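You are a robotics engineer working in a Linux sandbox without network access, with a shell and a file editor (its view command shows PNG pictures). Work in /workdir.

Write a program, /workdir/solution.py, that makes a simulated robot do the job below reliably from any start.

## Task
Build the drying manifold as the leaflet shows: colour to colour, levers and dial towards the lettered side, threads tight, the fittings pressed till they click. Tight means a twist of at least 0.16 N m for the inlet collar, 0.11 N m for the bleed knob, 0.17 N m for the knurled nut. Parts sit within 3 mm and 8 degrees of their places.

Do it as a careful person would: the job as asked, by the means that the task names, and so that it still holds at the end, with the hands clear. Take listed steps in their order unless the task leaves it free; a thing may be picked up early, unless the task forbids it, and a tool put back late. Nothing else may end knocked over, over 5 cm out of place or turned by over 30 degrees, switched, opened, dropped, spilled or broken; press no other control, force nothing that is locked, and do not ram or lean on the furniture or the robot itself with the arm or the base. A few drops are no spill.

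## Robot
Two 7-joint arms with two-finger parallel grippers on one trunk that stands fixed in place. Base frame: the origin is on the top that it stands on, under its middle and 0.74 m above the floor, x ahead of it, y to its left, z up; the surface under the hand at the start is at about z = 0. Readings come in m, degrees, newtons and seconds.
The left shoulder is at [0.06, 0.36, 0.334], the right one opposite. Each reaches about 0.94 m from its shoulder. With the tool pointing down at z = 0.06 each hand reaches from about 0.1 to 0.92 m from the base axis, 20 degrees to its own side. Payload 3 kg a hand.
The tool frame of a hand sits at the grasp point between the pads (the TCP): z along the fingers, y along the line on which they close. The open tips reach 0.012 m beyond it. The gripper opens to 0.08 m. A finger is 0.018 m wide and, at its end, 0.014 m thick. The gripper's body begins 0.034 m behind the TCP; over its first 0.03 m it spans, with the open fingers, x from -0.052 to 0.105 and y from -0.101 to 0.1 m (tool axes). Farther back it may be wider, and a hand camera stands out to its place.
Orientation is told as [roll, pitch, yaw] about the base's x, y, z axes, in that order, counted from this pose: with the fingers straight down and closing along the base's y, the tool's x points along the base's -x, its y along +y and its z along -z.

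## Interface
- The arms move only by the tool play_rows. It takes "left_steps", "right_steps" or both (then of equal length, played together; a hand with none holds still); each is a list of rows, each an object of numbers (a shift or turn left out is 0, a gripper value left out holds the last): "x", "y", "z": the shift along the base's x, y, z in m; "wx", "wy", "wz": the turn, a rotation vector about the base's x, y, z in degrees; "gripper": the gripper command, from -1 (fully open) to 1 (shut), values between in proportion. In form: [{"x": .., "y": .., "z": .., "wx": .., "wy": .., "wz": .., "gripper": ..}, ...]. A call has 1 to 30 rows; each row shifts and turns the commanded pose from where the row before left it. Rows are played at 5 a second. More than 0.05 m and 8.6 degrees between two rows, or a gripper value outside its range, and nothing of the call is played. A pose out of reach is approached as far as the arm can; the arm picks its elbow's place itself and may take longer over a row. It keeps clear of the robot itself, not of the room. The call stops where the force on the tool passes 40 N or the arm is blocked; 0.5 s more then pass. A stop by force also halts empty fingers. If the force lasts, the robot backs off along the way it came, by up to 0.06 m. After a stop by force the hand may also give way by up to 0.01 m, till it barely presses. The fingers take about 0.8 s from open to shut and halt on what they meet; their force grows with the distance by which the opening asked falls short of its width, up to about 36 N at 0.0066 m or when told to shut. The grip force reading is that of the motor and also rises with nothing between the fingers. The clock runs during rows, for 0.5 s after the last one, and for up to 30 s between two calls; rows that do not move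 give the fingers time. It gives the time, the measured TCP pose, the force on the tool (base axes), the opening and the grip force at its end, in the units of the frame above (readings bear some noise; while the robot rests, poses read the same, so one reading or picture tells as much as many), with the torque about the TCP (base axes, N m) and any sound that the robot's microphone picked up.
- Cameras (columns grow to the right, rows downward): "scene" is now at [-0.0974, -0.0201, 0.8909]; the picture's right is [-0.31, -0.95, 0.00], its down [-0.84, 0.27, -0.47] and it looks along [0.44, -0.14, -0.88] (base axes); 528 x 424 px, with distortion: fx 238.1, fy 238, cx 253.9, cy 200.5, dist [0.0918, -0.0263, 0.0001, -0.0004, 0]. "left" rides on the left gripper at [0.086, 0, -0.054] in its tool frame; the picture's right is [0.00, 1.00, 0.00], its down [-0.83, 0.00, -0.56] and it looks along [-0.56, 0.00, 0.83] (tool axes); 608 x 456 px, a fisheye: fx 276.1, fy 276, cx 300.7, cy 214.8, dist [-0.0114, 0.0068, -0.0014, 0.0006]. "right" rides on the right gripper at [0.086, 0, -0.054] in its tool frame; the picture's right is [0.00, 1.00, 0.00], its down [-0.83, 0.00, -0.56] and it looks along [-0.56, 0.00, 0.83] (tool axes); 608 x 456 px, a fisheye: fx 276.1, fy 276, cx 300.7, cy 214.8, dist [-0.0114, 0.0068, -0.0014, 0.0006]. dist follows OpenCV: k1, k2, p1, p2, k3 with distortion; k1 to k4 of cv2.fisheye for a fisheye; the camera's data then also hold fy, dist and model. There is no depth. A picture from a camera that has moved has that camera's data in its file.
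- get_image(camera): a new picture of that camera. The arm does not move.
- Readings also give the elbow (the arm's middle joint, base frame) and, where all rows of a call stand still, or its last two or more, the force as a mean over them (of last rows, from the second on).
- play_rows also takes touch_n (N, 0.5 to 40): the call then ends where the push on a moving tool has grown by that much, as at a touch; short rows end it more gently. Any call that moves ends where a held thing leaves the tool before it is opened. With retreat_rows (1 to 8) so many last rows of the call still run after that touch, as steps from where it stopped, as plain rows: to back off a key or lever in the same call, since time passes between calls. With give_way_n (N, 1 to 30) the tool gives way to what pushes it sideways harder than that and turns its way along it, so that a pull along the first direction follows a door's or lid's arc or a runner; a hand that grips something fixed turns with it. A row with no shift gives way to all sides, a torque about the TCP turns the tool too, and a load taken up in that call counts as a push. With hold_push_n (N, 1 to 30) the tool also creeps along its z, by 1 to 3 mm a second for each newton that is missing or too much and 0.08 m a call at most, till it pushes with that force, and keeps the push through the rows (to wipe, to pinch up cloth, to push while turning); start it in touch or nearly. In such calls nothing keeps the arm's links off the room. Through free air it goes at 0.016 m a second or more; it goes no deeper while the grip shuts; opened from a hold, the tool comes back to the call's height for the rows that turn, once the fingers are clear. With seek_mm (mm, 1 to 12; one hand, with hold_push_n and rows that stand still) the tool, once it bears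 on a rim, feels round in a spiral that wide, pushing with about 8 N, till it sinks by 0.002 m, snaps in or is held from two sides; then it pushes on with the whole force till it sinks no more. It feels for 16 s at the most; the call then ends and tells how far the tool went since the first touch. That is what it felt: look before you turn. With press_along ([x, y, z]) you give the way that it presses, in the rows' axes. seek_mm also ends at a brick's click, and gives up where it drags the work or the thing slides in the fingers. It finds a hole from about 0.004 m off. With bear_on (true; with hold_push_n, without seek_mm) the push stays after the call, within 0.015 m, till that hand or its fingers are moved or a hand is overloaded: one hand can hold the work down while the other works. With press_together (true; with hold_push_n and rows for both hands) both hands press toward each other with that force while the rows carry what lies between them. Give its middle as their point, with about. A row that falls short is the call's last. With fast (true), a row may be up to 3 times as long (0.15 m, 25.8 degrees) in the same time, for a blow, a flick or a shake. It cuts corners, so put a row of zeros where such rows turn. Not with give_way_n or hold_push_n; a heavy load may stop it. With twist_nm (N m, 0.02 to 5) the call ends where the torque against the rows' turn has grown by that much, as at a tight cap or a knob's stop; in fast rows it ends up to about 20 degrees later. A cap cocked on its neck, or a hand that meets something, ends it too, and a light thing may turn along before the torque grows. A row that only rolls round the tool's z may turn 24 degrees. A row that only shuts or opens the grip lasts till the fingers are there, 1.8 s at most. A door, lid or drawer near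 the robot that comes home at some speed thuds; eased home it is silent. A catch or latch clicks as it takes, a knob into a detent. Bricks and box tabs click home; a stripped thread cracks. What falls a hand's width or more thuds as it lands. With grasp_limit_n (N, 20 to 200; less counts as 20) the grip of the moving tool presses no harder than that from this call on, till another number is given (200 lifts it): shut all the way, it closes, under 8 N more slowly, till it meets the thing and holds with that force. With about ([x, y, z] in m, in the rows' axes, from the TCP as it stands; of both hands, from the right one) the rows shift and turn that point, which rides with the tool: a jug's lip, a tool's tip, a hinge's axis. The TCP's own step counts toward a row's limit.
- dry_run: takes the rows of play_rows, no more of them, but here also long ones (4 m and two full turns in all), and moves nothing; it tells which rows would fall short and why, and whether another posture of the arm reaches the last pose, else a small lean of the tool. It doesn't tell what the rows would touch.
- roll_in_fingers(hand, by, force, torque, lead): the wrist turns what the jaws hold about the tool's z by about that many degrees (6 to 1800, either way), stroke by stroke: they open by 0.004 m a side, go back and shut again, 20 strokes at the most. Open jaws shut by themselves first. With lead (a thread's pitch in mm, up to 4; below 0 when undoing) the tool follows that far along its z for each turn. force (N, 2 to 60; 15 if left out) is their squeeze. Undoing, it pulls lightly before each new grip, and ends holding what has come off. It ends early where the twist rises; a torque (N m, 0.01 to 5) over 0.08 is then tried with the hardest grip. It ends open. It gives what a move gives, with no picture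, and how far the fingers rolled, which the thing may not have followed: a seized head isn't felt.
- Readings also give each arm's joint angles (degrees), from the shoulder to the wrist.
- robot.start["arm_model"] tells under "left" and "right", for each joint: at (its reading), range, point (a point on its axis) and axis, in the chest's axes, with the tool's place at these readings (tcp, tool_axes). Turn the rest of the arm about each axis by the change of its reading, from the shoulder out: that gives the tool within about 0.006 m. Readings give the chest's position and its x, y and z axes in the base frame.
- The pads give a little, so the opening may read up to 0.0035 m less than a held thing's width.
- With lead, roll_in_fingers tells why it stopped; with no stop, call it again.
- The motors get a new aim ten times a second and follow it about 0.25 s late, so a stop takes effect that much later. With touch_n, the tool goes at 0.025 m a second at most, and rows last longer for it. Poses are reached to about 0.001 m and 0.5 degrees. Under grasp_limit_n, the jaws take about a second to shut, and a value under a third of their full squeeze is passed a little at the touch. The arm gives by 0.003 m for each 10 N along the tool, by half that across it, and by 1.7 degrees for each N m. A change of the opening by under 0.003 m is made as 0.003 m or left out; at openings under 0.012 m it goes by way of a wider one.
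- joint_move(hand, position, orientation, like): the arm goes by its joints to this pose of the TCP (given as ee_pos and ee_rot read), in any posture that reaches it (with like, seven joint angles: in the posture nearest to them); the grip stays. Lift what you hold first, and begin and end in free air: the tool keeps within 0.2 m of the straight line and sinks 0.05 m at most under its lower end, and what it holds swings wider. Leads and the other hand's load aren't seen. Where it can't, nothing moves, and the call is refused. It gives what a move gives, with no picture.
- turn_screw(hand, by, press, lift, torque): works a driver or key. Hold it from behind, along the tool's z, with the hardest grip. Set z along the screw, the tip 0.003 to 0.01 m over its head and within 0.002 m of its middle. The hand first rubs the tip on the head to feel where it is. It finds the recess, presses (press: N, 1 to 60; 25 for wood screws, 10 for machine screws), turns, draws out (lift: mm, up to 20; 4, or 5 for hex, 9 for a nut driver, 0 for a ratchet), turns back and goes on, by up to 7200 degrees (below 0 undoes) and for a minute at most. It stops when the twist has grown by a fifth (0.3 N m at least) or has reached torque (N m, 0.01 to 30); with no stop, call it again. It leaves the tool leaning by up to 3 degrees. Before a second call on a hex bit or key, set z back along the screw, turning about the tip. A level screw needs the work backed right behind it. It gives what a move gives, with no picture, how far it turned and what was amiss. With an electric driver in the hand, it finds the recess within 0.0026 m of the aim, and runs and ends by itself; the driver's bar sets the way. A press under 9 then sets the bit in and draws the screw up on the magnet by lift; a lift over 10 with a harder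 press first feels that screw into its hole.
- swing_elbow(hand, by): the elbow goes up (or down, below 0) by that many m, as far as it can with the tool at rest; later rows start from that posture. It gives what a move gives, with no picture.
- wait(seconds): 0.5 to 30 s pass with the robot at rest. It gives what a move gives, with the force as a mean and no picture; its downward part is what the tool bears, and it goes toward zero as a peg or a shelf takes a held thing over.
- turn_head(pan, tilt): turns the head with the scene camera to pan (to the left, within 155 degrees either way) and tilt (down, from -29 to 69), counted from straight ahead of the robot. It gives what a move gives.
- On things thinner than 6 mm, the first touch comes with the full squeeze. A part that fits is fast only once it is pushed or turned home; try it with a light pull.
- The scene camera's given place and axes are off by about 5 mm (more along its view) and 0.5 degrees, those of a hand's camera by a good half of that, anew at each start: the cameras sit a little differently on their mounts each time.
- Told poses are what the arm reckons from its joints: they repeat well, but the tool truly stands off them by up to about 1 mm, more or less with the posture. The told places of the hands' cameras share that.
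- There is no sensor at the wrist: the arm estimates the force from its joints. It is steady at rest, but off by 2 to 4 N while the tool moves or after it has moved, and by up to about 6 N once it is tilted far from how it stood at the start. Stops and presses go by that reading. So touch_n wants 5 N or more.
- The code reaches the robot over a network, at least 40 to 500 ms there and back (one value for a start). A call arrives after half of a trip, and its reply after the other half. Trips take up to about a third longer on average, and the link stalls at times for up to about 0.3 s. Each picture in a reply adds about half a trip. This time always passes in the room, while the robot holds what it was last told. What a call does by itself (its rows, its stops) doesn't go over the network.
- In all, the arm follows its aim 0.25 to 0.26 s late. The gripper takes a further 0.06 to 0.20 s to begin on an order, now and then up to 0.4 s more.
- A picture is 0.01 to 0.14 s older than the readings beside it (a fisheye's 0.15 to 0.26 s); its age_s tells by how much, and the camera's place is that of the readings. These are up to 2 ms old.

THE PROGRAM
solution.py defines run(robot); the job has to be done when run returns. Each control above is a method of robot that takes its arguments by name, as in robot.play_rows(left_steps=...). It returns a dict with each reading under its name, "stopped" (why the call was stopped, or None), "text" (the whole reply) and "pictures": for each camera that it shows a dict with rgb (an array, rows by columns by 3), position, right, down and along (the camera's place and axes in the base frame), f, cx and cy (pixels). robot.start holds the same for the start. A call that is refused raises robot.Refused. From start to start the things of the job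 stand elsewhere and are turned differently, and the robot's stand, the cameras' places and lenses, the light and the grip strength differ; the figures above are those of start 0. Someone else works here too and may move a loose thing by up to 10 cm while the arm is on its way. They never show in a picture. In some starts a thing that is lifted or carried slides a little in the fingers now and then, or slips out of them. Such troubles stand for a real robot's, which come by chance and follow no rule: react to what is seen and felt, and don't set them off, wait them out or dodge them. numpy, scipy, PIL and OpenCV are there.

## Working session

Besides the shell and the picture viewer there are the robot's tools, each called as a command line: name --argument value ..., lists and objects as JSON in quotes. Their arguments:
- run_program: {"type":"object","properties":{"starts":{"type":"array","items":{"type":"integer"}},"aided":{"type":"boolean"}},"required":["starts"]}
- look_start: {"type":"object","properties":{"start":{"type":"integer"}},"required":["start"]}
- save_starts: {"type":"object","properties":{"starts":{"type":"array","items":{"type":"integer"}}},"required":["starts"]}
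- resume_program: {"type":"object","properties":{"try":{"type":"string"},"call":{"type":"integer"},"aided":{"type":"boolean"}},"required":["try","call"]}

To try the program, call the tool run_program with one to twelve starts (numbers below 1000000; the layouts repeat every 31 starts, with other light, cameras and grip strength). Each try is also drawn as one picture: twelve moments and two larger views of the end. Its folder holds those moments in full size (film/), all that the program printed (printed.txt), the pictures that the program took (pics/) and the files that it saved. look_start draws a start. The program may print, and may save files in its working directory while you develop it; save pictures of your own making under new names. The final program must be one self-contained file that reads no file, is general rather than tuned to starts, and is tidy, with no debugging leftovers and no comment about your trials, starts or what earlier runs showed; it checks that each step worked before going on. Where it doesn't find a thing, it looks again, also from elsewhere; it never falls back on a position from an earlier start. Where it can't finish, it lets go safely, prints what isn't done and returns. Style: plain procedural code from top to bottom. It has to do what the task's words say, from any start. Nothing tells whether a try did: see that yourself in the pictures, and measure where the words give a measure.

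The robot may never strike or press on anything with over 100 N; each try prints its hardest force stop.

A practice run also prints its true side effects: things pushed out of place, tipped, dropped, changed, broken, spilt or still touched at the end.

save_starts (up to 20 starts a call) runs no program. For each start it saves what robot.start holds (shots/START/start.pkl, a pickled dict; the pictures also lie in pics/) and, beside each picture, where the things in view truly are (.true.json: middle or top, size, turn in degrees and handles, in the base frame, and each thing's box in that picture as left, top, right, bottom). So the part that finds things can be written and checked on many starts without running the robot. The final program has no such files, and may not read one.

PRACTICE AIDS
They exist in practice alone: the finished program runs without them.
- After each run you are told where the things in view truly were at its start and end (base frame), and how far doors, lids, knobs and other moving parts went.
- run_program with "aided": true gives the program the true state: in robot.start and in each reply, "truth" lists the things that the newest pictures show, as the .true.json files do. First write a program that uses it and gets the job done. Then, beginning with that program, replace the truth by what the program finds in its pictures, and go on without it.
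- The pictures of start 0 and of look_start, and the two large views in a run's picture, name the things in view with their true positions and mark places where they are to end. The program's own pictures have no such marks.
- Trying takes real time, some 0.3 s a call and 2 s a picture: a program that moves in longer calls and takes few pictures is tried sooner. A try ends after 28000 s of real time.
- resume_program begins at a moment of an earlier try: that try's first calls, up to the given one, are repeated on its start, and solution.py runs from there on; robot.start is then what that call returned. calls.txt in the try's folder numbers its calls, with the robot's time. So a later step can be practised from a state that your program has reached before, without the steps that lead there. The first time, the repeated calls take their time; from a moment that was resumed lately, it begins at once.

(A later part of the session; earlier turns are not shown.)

View /tmp/a.png

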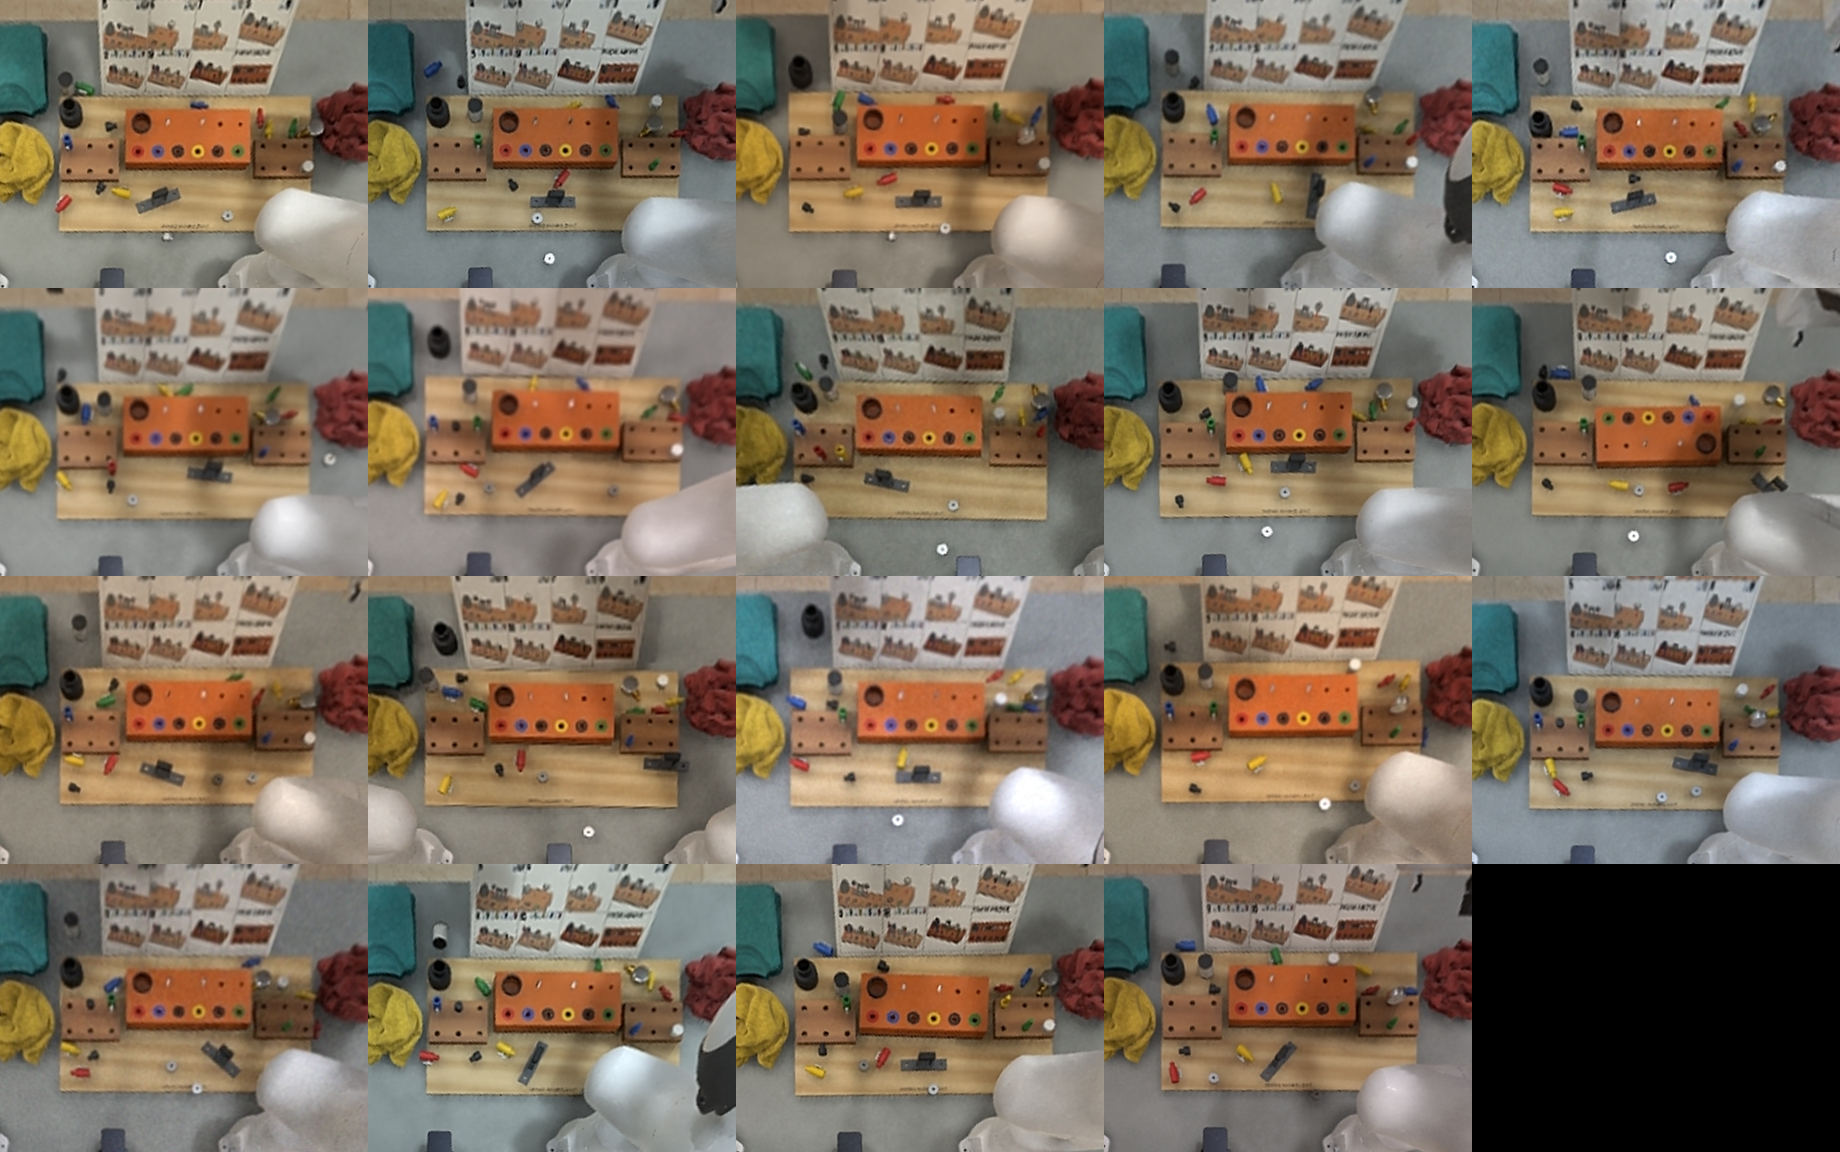

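```bash
cd /workdir && cat > dev/parts/10_basics.py <<'E'


# ---------------------------------------------------------------- poses

def unit(v):
    return np.asarray(v, float) / (np.linalg.norm(v, axis=-1, keepdims=True) + 1e-12)


def shift(v):
    pose = np.eye(4)
    pose[:3, 3] = v
    return pose


def turn(axis, degrees):
    pose = np.eye(4)
    pose[:3, :3] = cv2.Rodrigues(unit(axis) * np.radians(degrees))[0]
    return pose


def frame(origin, z, x):
    """The pose at origin with this z axis and its x axis as near to x as can be."""
    z = unit(z)
    x = unit(np.asarray(x, float) - z * np.dot(x, z))
    pose = shift(origin)
    pose[:3, :3] = np.stack([x, np.cross(z, x), z], axis=1)
    return pose


def inverse(pose):
    back = np.eye(4)
    back[:3, :3] = pose[:3, :3].T
    back[:3, 3] = -pose[:3, :3].T @ pose[:3, 3]
    return back


def apply(pose, points):
    return np.asarray(points, float) @ pose[:3, :3].T + pose[:3, 3]


def raised(pose, by):
    return shift(UP * by) @ pose


def spun(pose, rotation):
    """The pose turned about its own origin by a rotation given in base axes."""
    return shift(pose[:3, 3]) @ rotation @ shift(-pose[:3, 3]) @ pose


def gap(a, b):
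    """The shift (m) and the rotation vector (degrees) that lead from a to b."""
    rotation = Rotation.from_matrix(b[:3, :3] @ a[:3, :3].T)
    return b[:3, 3] - a[:3, 3], rotation.as_rotvec(degrees=True)


def apart(a, b):
    step, twist = gap(a, b)
    return np.linalg.norm(step), np.linalg.norm(twist)


def angle_between(a, b):
    return np.degrees(np.arccos(np.clip(np.dot(unit(a), unit(b)), -1, 1)))


def heading(v):
    return np.degrees(np.arctan2(v[1], v[0]))


def tool_down(position, yaw=0, pitch=0):
    return shift(position) @ turn(UP, yaw) @ turn(SIDEWAYS, pitch) @ FINGERS_DOWN


# ---------------------------------------------------------------- arm model

def tool(hand):
    reading = state['reading']
    pose = shift(reading[hand + '_ee_pos'])
    pose[:3, :3] = Rotation.from_euler('xyz', reading[hand + '_ee_rot'], degrees=True).as_matrix()
    return pose @ FINGERS_DOWN


def joints(hand):
    return np.array(state['reading'][hand + '_joint angles'], float)


def read_arms(start):
    """Keeps each arm's joint axes and limits, in the base frame."""
    chest = shift(start['chest position'])
    chest[:3, :3] = np.transpose(start['chest axes'])
    for hand in HANDS:
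        model = start['arm_model'][hand]
        home = shift(model['tcp'])
        home[:3, :3] = np.transpose(model['tool_axes'])
        arms[hand] = dict(points=apply(chest, model['point']), axes=unit(model['axis']) @ chest[:3, :3].T,
                          at=np.array(model['at']), limits=np.array(model['range']).T, home=chest @ home)


def arm_at(hand, angles):
    """The tool pose, the joints' points and their axes at these joint angles."""
    arm = arms[hand]
    pose, points, axes = np.eye(4), np.empty((7, 3)), np.empty((7, 3))
    for k, by in enumerate(np.radians(angles - arm['at'])):
        point, axis = arm['points'][k], arm['axes'][k]
        points[k], axes[k] = pose[:3, :3] @ point + pose[:3, 3], pose[:3, :3] @ axis
        step = np.eye(4)
        step[:3, :3] = cv2.Rodrigues(axis * by)[0]
        step[:3, 3] = point - step[:3, :3] @ point
        pose = pose @ step
    return pose @ arm['home'], points, axes


def solve_arm(hand, goal, angles, rounds=12):
    """Joint angles near the given ones that reach goal, or None."""
    low, high = arms[hand]['limits']
    for count in range(rounds):
        pose, points, axes = arm_at(hand, angles)
        error = np.r_[goal[:3, 3] - pose[:3, 3], 0.3 * cv2.Rodrigues(goal[:3, :3] @ pose[:3, :3].T)[0][:, 0]]
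        if count > 1 and np.linalg.norm(error) < 0.0015:
            return angles
        jacobian = np.vstack([np.cross(axes, pose[:3, 3] - points).T, 0.3 * axes.T])
        pseudo = jacobian.T @ np.linalg.inv(jacobian @ jacobian.T + 2e-4 * np.eye(6))
        ease = np.maximum(low + 20 - angles, 0) - np.maximum(angles - high + 20, 0) - angles * ELBOW_PULL
        step = np.degrees(pseudo @ error) + (np.eye(7) - pseudo @ jacobian) @ ease * 0.6 ** count
        angles = np.clip(angles + step * min(1, 25 / (abs(step).max() + 1e-9)), low + 1.5, high - 1.5)
    return None


def follow(hand, path, angles):
    """The joint angles at each pose of a path, or None where the arm can't keep to it."""
    postures = []
    for pose in path:
        angles = solve_arm(hand, pose, angles)
        if angles is None:
            return None
        postures.append(angles)
    return postures
E
cat > dev/parts/00_head.py <<'E'
"""Builds the drying manifold of the leaflet, step by step."""
import cv2
import numpy as np
from scipy.spatial.transform import Rotation

MM = 0.001
AHEAD, SIDEWAYS, UP = np.eye(3)
HANDS = ('left', 'right')
OTHER = {'left': 'right', 'right': 'left'}
FINGERS_DOWN = np.diag([-1.0, 1.0, -1.0, 1.0])
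ELBOW_PULL = np.array([0, 0, 0.2, 0, 0.05, 0, 0])

state = {}
arms = {}
E
cat > dev/collect.py <<'E'
exec(open('/workdir/dev/parts/00_head.py').read()); exec(open('/workdir/dev/parts/10_basics.py').read())
import sys, pickle, time
sys.path.insert(0, '/workdir/dev')
import base
def rows_for(start, path):
    rows = []
    for pose in path:
        d, w = gap(start, pose); n = max(1, int(np.ceil(max(np.linalg.norm(d) / 0.048, np.linalg.norm(w) / 8.3))))
        rows += [dict(zip(('x', 'y', 'z', 'wx', 'wy', 'wz'), np.r_[d, w] / n)) for _ in range(n)]
        start = pose
    return rows
def move(robot, h, path):
    rows = rows_for(tool(h), path) + [dict(x=0.0)] * 2
    while rows:
        r = state['reading'] = robot.play_rows(**{h + '_steps': rows[:30]}); rows = rows[30:]
    e = apart(tool(h), path[-1])
    if e[0] > 0.004 or e[1] > 2: print('short', h, e, r['stopped'], [(k, v) for k, v in r.items() if k.startswith(h + ' ')], joints(h))
def view(cam, yaw, pitch):
    T = tool_down([0, 0, 0], yaw, pitch)
    return shift(np.array(cam) - apply(T, [0.086, 0, -0.054])) @ T
def run(robot):
    state['reading'] = robot.start; read_arms(robot.start)
    c = [t for t in robot.start['truth'] if t['name'] == 'manifold block'][0]['centre']
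    pics = []
    def snap(cam):
        r = robot.get_image(camera=cam); p = r['pictures'][cam]
        pics.append(dict(p, cam=cam, tool=tool(cam) if cam != 'scene' else None, truth=r['truth'], q=joints(cam) if cam != 'scene' else None))
    park = {'left': tool_down([0.33, 0.68, 0.3], 30), 'right': tool_down([0.33, -0.68, 0.3], -30)}
    for h in HANDS:
        p = tool(h)[:3, 3]
        move(robot, h, [tool_down([min(max(p[0], 0.42), 0.5), p[1], 0.33]), tool_down([0.45, park[h][1, 3] * 0.8, 0.3]), park[h]])
    snap('scene')
    for h, s in (('left', 1), ('right', -1)):
        first = True
        for dx, dy, z, yaw, pitch in ((0.04, 0.28, 0.24, 0, 15), (-0.12, 0.27, 0.24, 0, 34), (-0.13, 0.09, 0.24, 0, 34), (0.04, 0.09, 0.24, 0, 15),
                                      (0.0, 0.10, 0.21, -90, 10), (0.07, 0.02, 0.24, -180, 15), (0.0, 0.02, 0.21, -90, 34), (-0.09, 0.0, 0.19, 0, 10), (0.03, 0.10, 0.22, 70, 5)):
            T = view([c[0] + dx, c[1] + s * dy, z], s * yaw, pitch)
            move(robot, h, ([tool_down([0.45, park[h][1, 3] * 0.8, 0.28])] if first else []) + [T]); first = False
            snap(h)
        move(robot, h, [tool_down([0.45, park[h][1, 3] * 0.8, 0.28]), park[h]])
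    pickle.dump(dict(pics=pics, start={k: v for k, v in robot.start.items() if k != 'pictures'}), open('survey.pkl', 'wb'))
E
cp dev/collect.py solution.py
```

```text
(no output)
```

run_program --starts '[6,17]' --aided true

```text
start 6: the program ran to its end; ended at 66 s after 41 calls; force stops 0; side effects: none; picture: runs/010_start6/film.png
truly, at the start (base frame, m): manifold block middle [0.405, -0.28, 0.04], turned -90.0 degrees; pleated filter middle [0.587, 0.009, 0.021], turned 100.0 degrees; hanging eye middle [0.266, -0.346, 0.037], turned 173.0 degrees; inlet collar middle [0.473, 0.005, 0.034], turned -90.0 degrees; knurled nut middle [0.241, -0.503, 0.019], turned -15.0 degrees; knurled nut middle [0.144, -0.435, 0.01], turned 110.0 degrees; bleed knob middle [0.338, -0.574, 0.026], turned -90.0 degrees; pressure gauge middle [0.498, -0.489, 0.018], turned 95.0 degrees; blanking stopper middle [0.235, 0.003, 0.019], turned 114.0 degrees; blanking stopper middle [0.545, -0.044, 0.01], turned 50.0 degrees; red valve middle [0.261, -0.052, 0.017], turned 43.0 degrees; blue valve middle [0.465, -0.092, 0.017], turned -72.0 degrees; yellow valve middle [0.271, -0.253, 0.017], turned -71.0 degrees; green valve middle [0.389, -0.094, 0.036], turned -90.0 degrees; red hose tail middle [0.393, -0.574, 0.035], turned -90.0 degrees; blue hose tail middle [0.338, -0.47, 0.035], turned -90.0 degrees
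truly, at the end (base frame, m): manifold block middle [0.405, -0.28, 0.04], turned -90.0 degrees; pleated filter middle [0.587, 0.009, 0.021], turned 100.0 degrees; hanging eye middle [0.266, -0.346, 0.037], turned 173.0 degrees; inlet collar middle [0.473, 0.005, 0.034], turned -90.0 degrees; knurled nut middle [0.241, -0.503, 0.019], turned -15.0 degrees; knurled nut middle [0.144, -0.435, 0.01], turned 110.0 degrees; bleed knob middle [0.338, -0.574, 0.026], turned -90.0 degrees; pressure gauge middle [0.498, -0.489, 0.018], turned 95.0 degrees; blanking stopper middle [0.235, 0.003, 0.019], turned 114.0 degrees; blanking stopper middle [0.545, -0.044, 0.01], turned 50.0 degrees; red valve middle [0.261, -0.052, 0.017], turned 43.0 degrees; blue valve middle [0.465, -0.092, 0.017], turned -72.0 degrees; yellow valve middle [0.271, -0.253, 0.017], turned -71.0 degrees; green valve middle [0.389, -0.094, 0.036], turned -90.0 degrees; red hose tail middle [0.393, -0.574, 0.035], turned -90.0 degrees; blue hose tail middle [0.338, -0.47, 0.035], turned -90.0 degrees
short left (np.float64(0.019672264737191626), np.float64(28.858545715292834)) None [('left hand out of reach, approached as far as the arm can', 'row 9 (row 9: the arm is stretched; short by 0.004 m and 6.0 degrees)'), ("left joints allow a turn about the tool's z of", [160.0, -170.0])] [ 61.1  77.3  27.7  24.2 -45.4 103.1 -47.5]
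short left (np.float64(0.01812561461443671), np.float64(115.7275078332428)) None [('left hand out of reach, approached as far as the arm can', 'row 1 (row 1: the arm is stretched; short by 0.002 m and 4.0 degrees)'), ("left joints allow a turn about the tool's z of", [160.0, -170.0])] [ 60.9  76.8  27.3  24.9 -44.2 103.3 -43.5]
short left (np.float64(0.734923526633894), np.float64(32.95575534597567)) None [('left hand out of reach, approached as far as the arm can', 'row 2 (row 2: joint 2, 7 at its end (1 is at the shoulder); short by 0.021 m and 3.0 degrees)'), ("left joints allow a turn about the tool's z of", [0.0, -320.0])] [ -30.    98.8   98.7  119.5  -91.5   97.5 -208.7]
short right (np.float64(0.0043283620131308286), np.float64(5.504138195440118)) None [('right hand out of reach, approached as far as the arm can', 'row 12 (row 12: the arm would meet the other arm; short by 0.004 m and 6.0 degrees)'), ("right joints allow a turn about the tool's z of", [150.0, -170.0])] [-17.5   2.3  43.5 153.1 -44.6  48.7 -32.5]

start 17: the program ran to its end; ended at 82 s after 41 calls; force stops 0; side effects: none; picture: runs/010_start17/film.png
truly, at the start (base frame, m): manifold block middle [0.373, -0.173, 0.04], turned 92.0 degrees; pleated filter middle [0.493, -0.005, 0.03], turned -8.0 degrees; hanging eye middle [0.251, -0.46, 0.037], turned -135.0 degrees; inlet collar middle [0.473, 0.105, 0.034], turned -90.0 degrees; knurled nut middle [0.246, -0.13, 0.019], turned -104.0 degrees; knurled nut middle [0.136, -0.118, 0.01], turned -126.0 degrees; bleed knob middle [0.467, -0.373, 0.022], turned -36.0 degrees; pressure gauge middle [0.481, -0.468, 0.018], turned 142.0 degrees; blanking stopper middle [0.26, 0.094, 0.019], turned 136.0 degrees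; blanking stopper middle [0.546, 0.11, 0.01], turned -14.0 degrees; red valve middle [0.256, -0.229, 0.017], turned -169.0 degrees; blue valve middle [0.544, 0.068, 0.01], turned 175.0 degrees; yellow valve middle [0.266, -0.079, 0.017], turned -7.0 degrees; green valve middle [0.389, 0.006, 0.036], turned -90.0 degrees; red hose tail middle [0.422, -0.461, 0.017], turned -169.0 degrees; blue hose tail middle [0.465, -0.268, 0.017], turned 121.0 degrees
truly, at the end (base frame, m): manifold block middle [0.373, -0.173, 0.04], turned 92.0 degrees; pleated filter middle [0.493, -0.005, 0.03], turned -8.0 degrees; hanging eye middle [0.251, -0.46, 0.037], turned -135.0 degrees; inlet collar middle [0.473, 0.105, 0.034], turned -90.0 degrees; knurled nut middle [0.246, -0.13, 0.019], turned -104.0 degrees; knurled nut middle [0.136, -0.118, 0.01], turned -126.0 degrees; bleed knob middle [0.467, -0.373, 0.022], turned -36.0 degrees; pressure gauge middle [0.481, -0.468, 0.018], turned 142.0 degrees; blanking stopper middle [0.26, 0.094, 0.019], turned 136.0 degrees; blanking stopper middle [0.546, 0.11, 0.01], turned -14.0 degrees; red valve middle [0.256, -0.229, 0.017], turned -169.0 degrees; blue valve middle [0.544, 0.068, 0.01], turned 175.0 degrees; yellow valve middle [0.266, -0.079, 0.017], turned -7.0 degrees; green valve middle [0.389, 0.006, 0.036], turned -90.0 degrees; red hose tail middle [0.422, -0.461, 0.017], turned -169.0 degrees; blue hose tail middle [0.465, -0.268, 0.017], turned 121.0 degrees
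```

```bash
cd /workdir; ls runs; cat runs/01*_start*/printed.txt | cut -c1-400
```

```text
002_start1
004_start1
005_start1
006_start1
007_start1
008_start3
009_start3
010_start17
010_start6
short left (np.float64(0.019672264737191626), np.float64(28.858545715292834)) None [('left hand out of reach, approached as far as the arm can', 'row 9 (row 9: the arm is stretched; short by 0.004 m and 6.0 degrees)'), ("left joints allow a turn about the tool's z of", [160.0, -170.0])] [ 61.1  77.3  27.7  24.2 -45.4 103.1 -47.5]
short left (np.float64(0.01812561461443671), np.float64(115.7275078332428)) None [('left hand out of reach, approached as far as the arm can', 'row 1 (row 1: the arm is stretched; short by 0.002 m and 4.0 degrees)'), ("left joints allow a turn about the tool's z of", [160.0, -170.0])] [ 60.9  76.8  27.3  24.9 -44.2 103.3 -43.5]
short left (np.float64(0.734923526633894), np.float64(32.95575534597567)) None [('left hand out of reach, approached as far as the arm can', 'row 2 (row 2: joint 2, 7 at its end (1 is at the shoulder); short by 0.021 m and 3.0 degrees)'), ("left joints allow a turn about the tool's z of", [0.0, -320.0])] [ -30.    98.8   98.7  119.5  -91.5   97.5 -208.7]
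short right (np.float64(0.0043283620131308286), np.float64(5.504138195440118)) None [('right hand out of reach, approached as far as the arm can', 'row 12 (row 12: the arm would meet the other arm; short by 0.004 m and 6.0 degrees)'), ("right joints allow a turn about the tool's z of", [150.0, -170.0])] [-17.5   2.3  43.5 153.1 -44.6  48.7 -32.5]
```

```bash
cd /workdir && ls -R dev | head -50 && cat dev/parts/00_head.py dev/parts/10_basics.py
```

```text
dev:
__pycache__
base.py
cal0.py
cal1_left.npy
collect.py
mont.py
mp.py
parts

dev/__pycache__:
base.cpython-313.pyc

dev/parts:
00_head.py
10_basics.py
"""Builds the drying manifold of the leaflet, step by step."""
import cv2
import numpy as np
from scipy.spatial.transform import Rotation

MM = 0.001
AHEAD, SIDEWAYS, UP = np.eye(3)
HANDS = ('left', 'right')
OTHER = {'left': 'right', 'right': 'left'}
FINGERS_DOWN = np.diag([-1.0, 1.0, -1.0, 1.0])
ELBOW_PULL = np.array([0, 0, 0.2, 0, 0.05, 0, 0])

state = {}
arms = {}


# ---------------------------------------------------------------- poses

def unit(v):
    return np.asarray(v, float) / (np.linalg.norm(v, axis=-1, keepdims=True) + 1e-12)


def shift(v):
    pose = np.eye(4)
    pose[:3, 3] = v
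    return pose


def turn(axis, degrees):
    pose = np.eye(4)
    pose[:3, :3] = cv2.Rodrigues(unit(axis) * np.radians(degrees))[0]
    return pose


def frame(origin, z, x):
    """The pose at origin with this z axis and its x axis as near to x as can be."""
    z = unit(z)
    x = unit(np.asarray(x, float) - z * np.dot(x, z))
    pose = shift(origin)
    pose[:3, :3] = np.stack([x, np.cross(z, x), z], axis=1)
    return pose


def inverse(pose):
    back = np.eye(4)
    back[:3, :3] = pose[:3, :3].T
    back[:3, 3] = -pose[:3, :3].T @ pose[:3, 3]
    return back


def apply(pose, points):
    return np.asarray(points, float) @ pose[:3, :3].T + pose[:3, 3]


def raised(pose, by):
    return shift(UP * by) @ pose


def spun(pose, rotation):
    """The pose turned about its own origin by a rotation given in base axes."""
    return shift(pose[:3, 3]) @ rotation @ shift(-pose[:3, 3]) @ pose


def gap(a, b):
    """The shift (m) and the rotation vector (degrees) that lead from a to b."""
    rotation = Rotation.from_matrix(b[:3, :3] @ a[:3, :3].T)
    return b[:3, 3] - a[:3, 3], rotation.as_rotvec(degrees=True)


def apart(a, b):
    step, twist = gap(a, b)
    return np.linalg.norm(step), np.linalg.norm(twist)


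def angle_between(a, b):
    return np.degrees(np.arccos(np.clip(np.dot(unit(a), unit(b)), -1, 1)))


def heading(v):
    return np.degrees(np.arctan2(v[1], v[0]))


def tool_down(position, yaw=0, pitch=0):
    return shift(position) @ turn(UP, yaw) @ turn(SIDEWAYS, pitch) @ FINGERS_DOWN


# ---------------------------------------------------------------- arm model

def tool(hand):
    reading = state['reading']
    pose = shift(reading[hand + '_ee_pos'])
    pose[:3, :3] = Rotation.from_euler('xyz', reading[hand + '_ee_rot'], degrees=True).as_matrix()
    return pose @ FINGERS_DOWN


def joints(hand):
    return np.array(state['reading'][hand + '_joint angles'], float)


def read_arms(start):
    """Keeps each arm's joint axes and limits, in the base frame."""
    chest = shift(start['chest position'])
    chest[:3, :3] = np.transpose(start['chest axes'])
    for hand in HANDS:
        model = start['arm_model'][hand]
        home = shift(model['tcp'])
        home[:3, :3] = np.transpose(model['tool_axes'])
        arms[hand] = dict(points=apply(chest, model['point']), axes=unit(model['axis']) @ chest[:3, :3].T,
                          at=np.array(model['at']), limits=np.array(model['range']).T, home=chest @ home)


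def arm_at(hand, angles):
    """The tool pose, the joints' points and their axes at these joint angles."""
    arm = arms[hand]
    pose, points, axes = np.eye(4), np.empty((7, 3)), np.empty((7, 3))
    for k, by in enumerate(np.radians(angles - arm['at'])):
        point, axis = arm['points'][k], arm['axes'][k]
        points[k], axes[k] = pose[:3, :3] @ point + pose[:3, 3], pose[:3, :3] @ axis
        step = np.eye(4)
        step[:3, :3] = cv2.Rodrigues(axis * by)[0]
        step[:3, 3] = point - step[:3, :3] @ point
        pose = pose @ step
    return pose @ arm['home'], points, axes


def solve_arm(hand, goal, angles, rounds=12):
    """Joint angles near the given ones that reach goal, or None."""
    low, high = arms[hand]['limits']
    for count in range(rounds):
        pose, points, axes = arm_at(hand, angles)
        error = np.r_[goal[:3, 3] - pose[:3, 3], 0.3 * cv2.Rodrigues(goal[:3, :3] @ pose[:3, :3].T)[0][:, 0]]
        if count > 1 and np.linalg.norm(error) < 0.0015:
            return angles
        jacobian = np.vstack([np.cross(axes, pose[:3, 3] - points).T, 0.3 * axes.T])
        pseudo = jacobian.T @ np.linalg.inv(jacobian @ jacobian.T + 2e-4 * np.eye(6))
        ease = np.maximum(low + 20 - angles, 0) - np.maximum(angles - high + 20, 0) - angles * ELBOW_PULL
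        step = np.degrees(pseudo @ error) + (np.eye(7) - pseudo @ jacobian) @ ease * 0.6 ** count
        angles = np.clip(angles + step * min(1, 25 / (abs(step).max() + 1e-9)), low + 1.5, high - 1.5)
    return None


def follow(hand, path, angles):
    """The joint angles at each pose of a path, or None where the arm can't keep to it."""
    postures = []
    for pose in path:
        angles = solve_arm(hand, pose, angles)
        if angles is None:
            return None
        postures.append(angles)
    return postures
```

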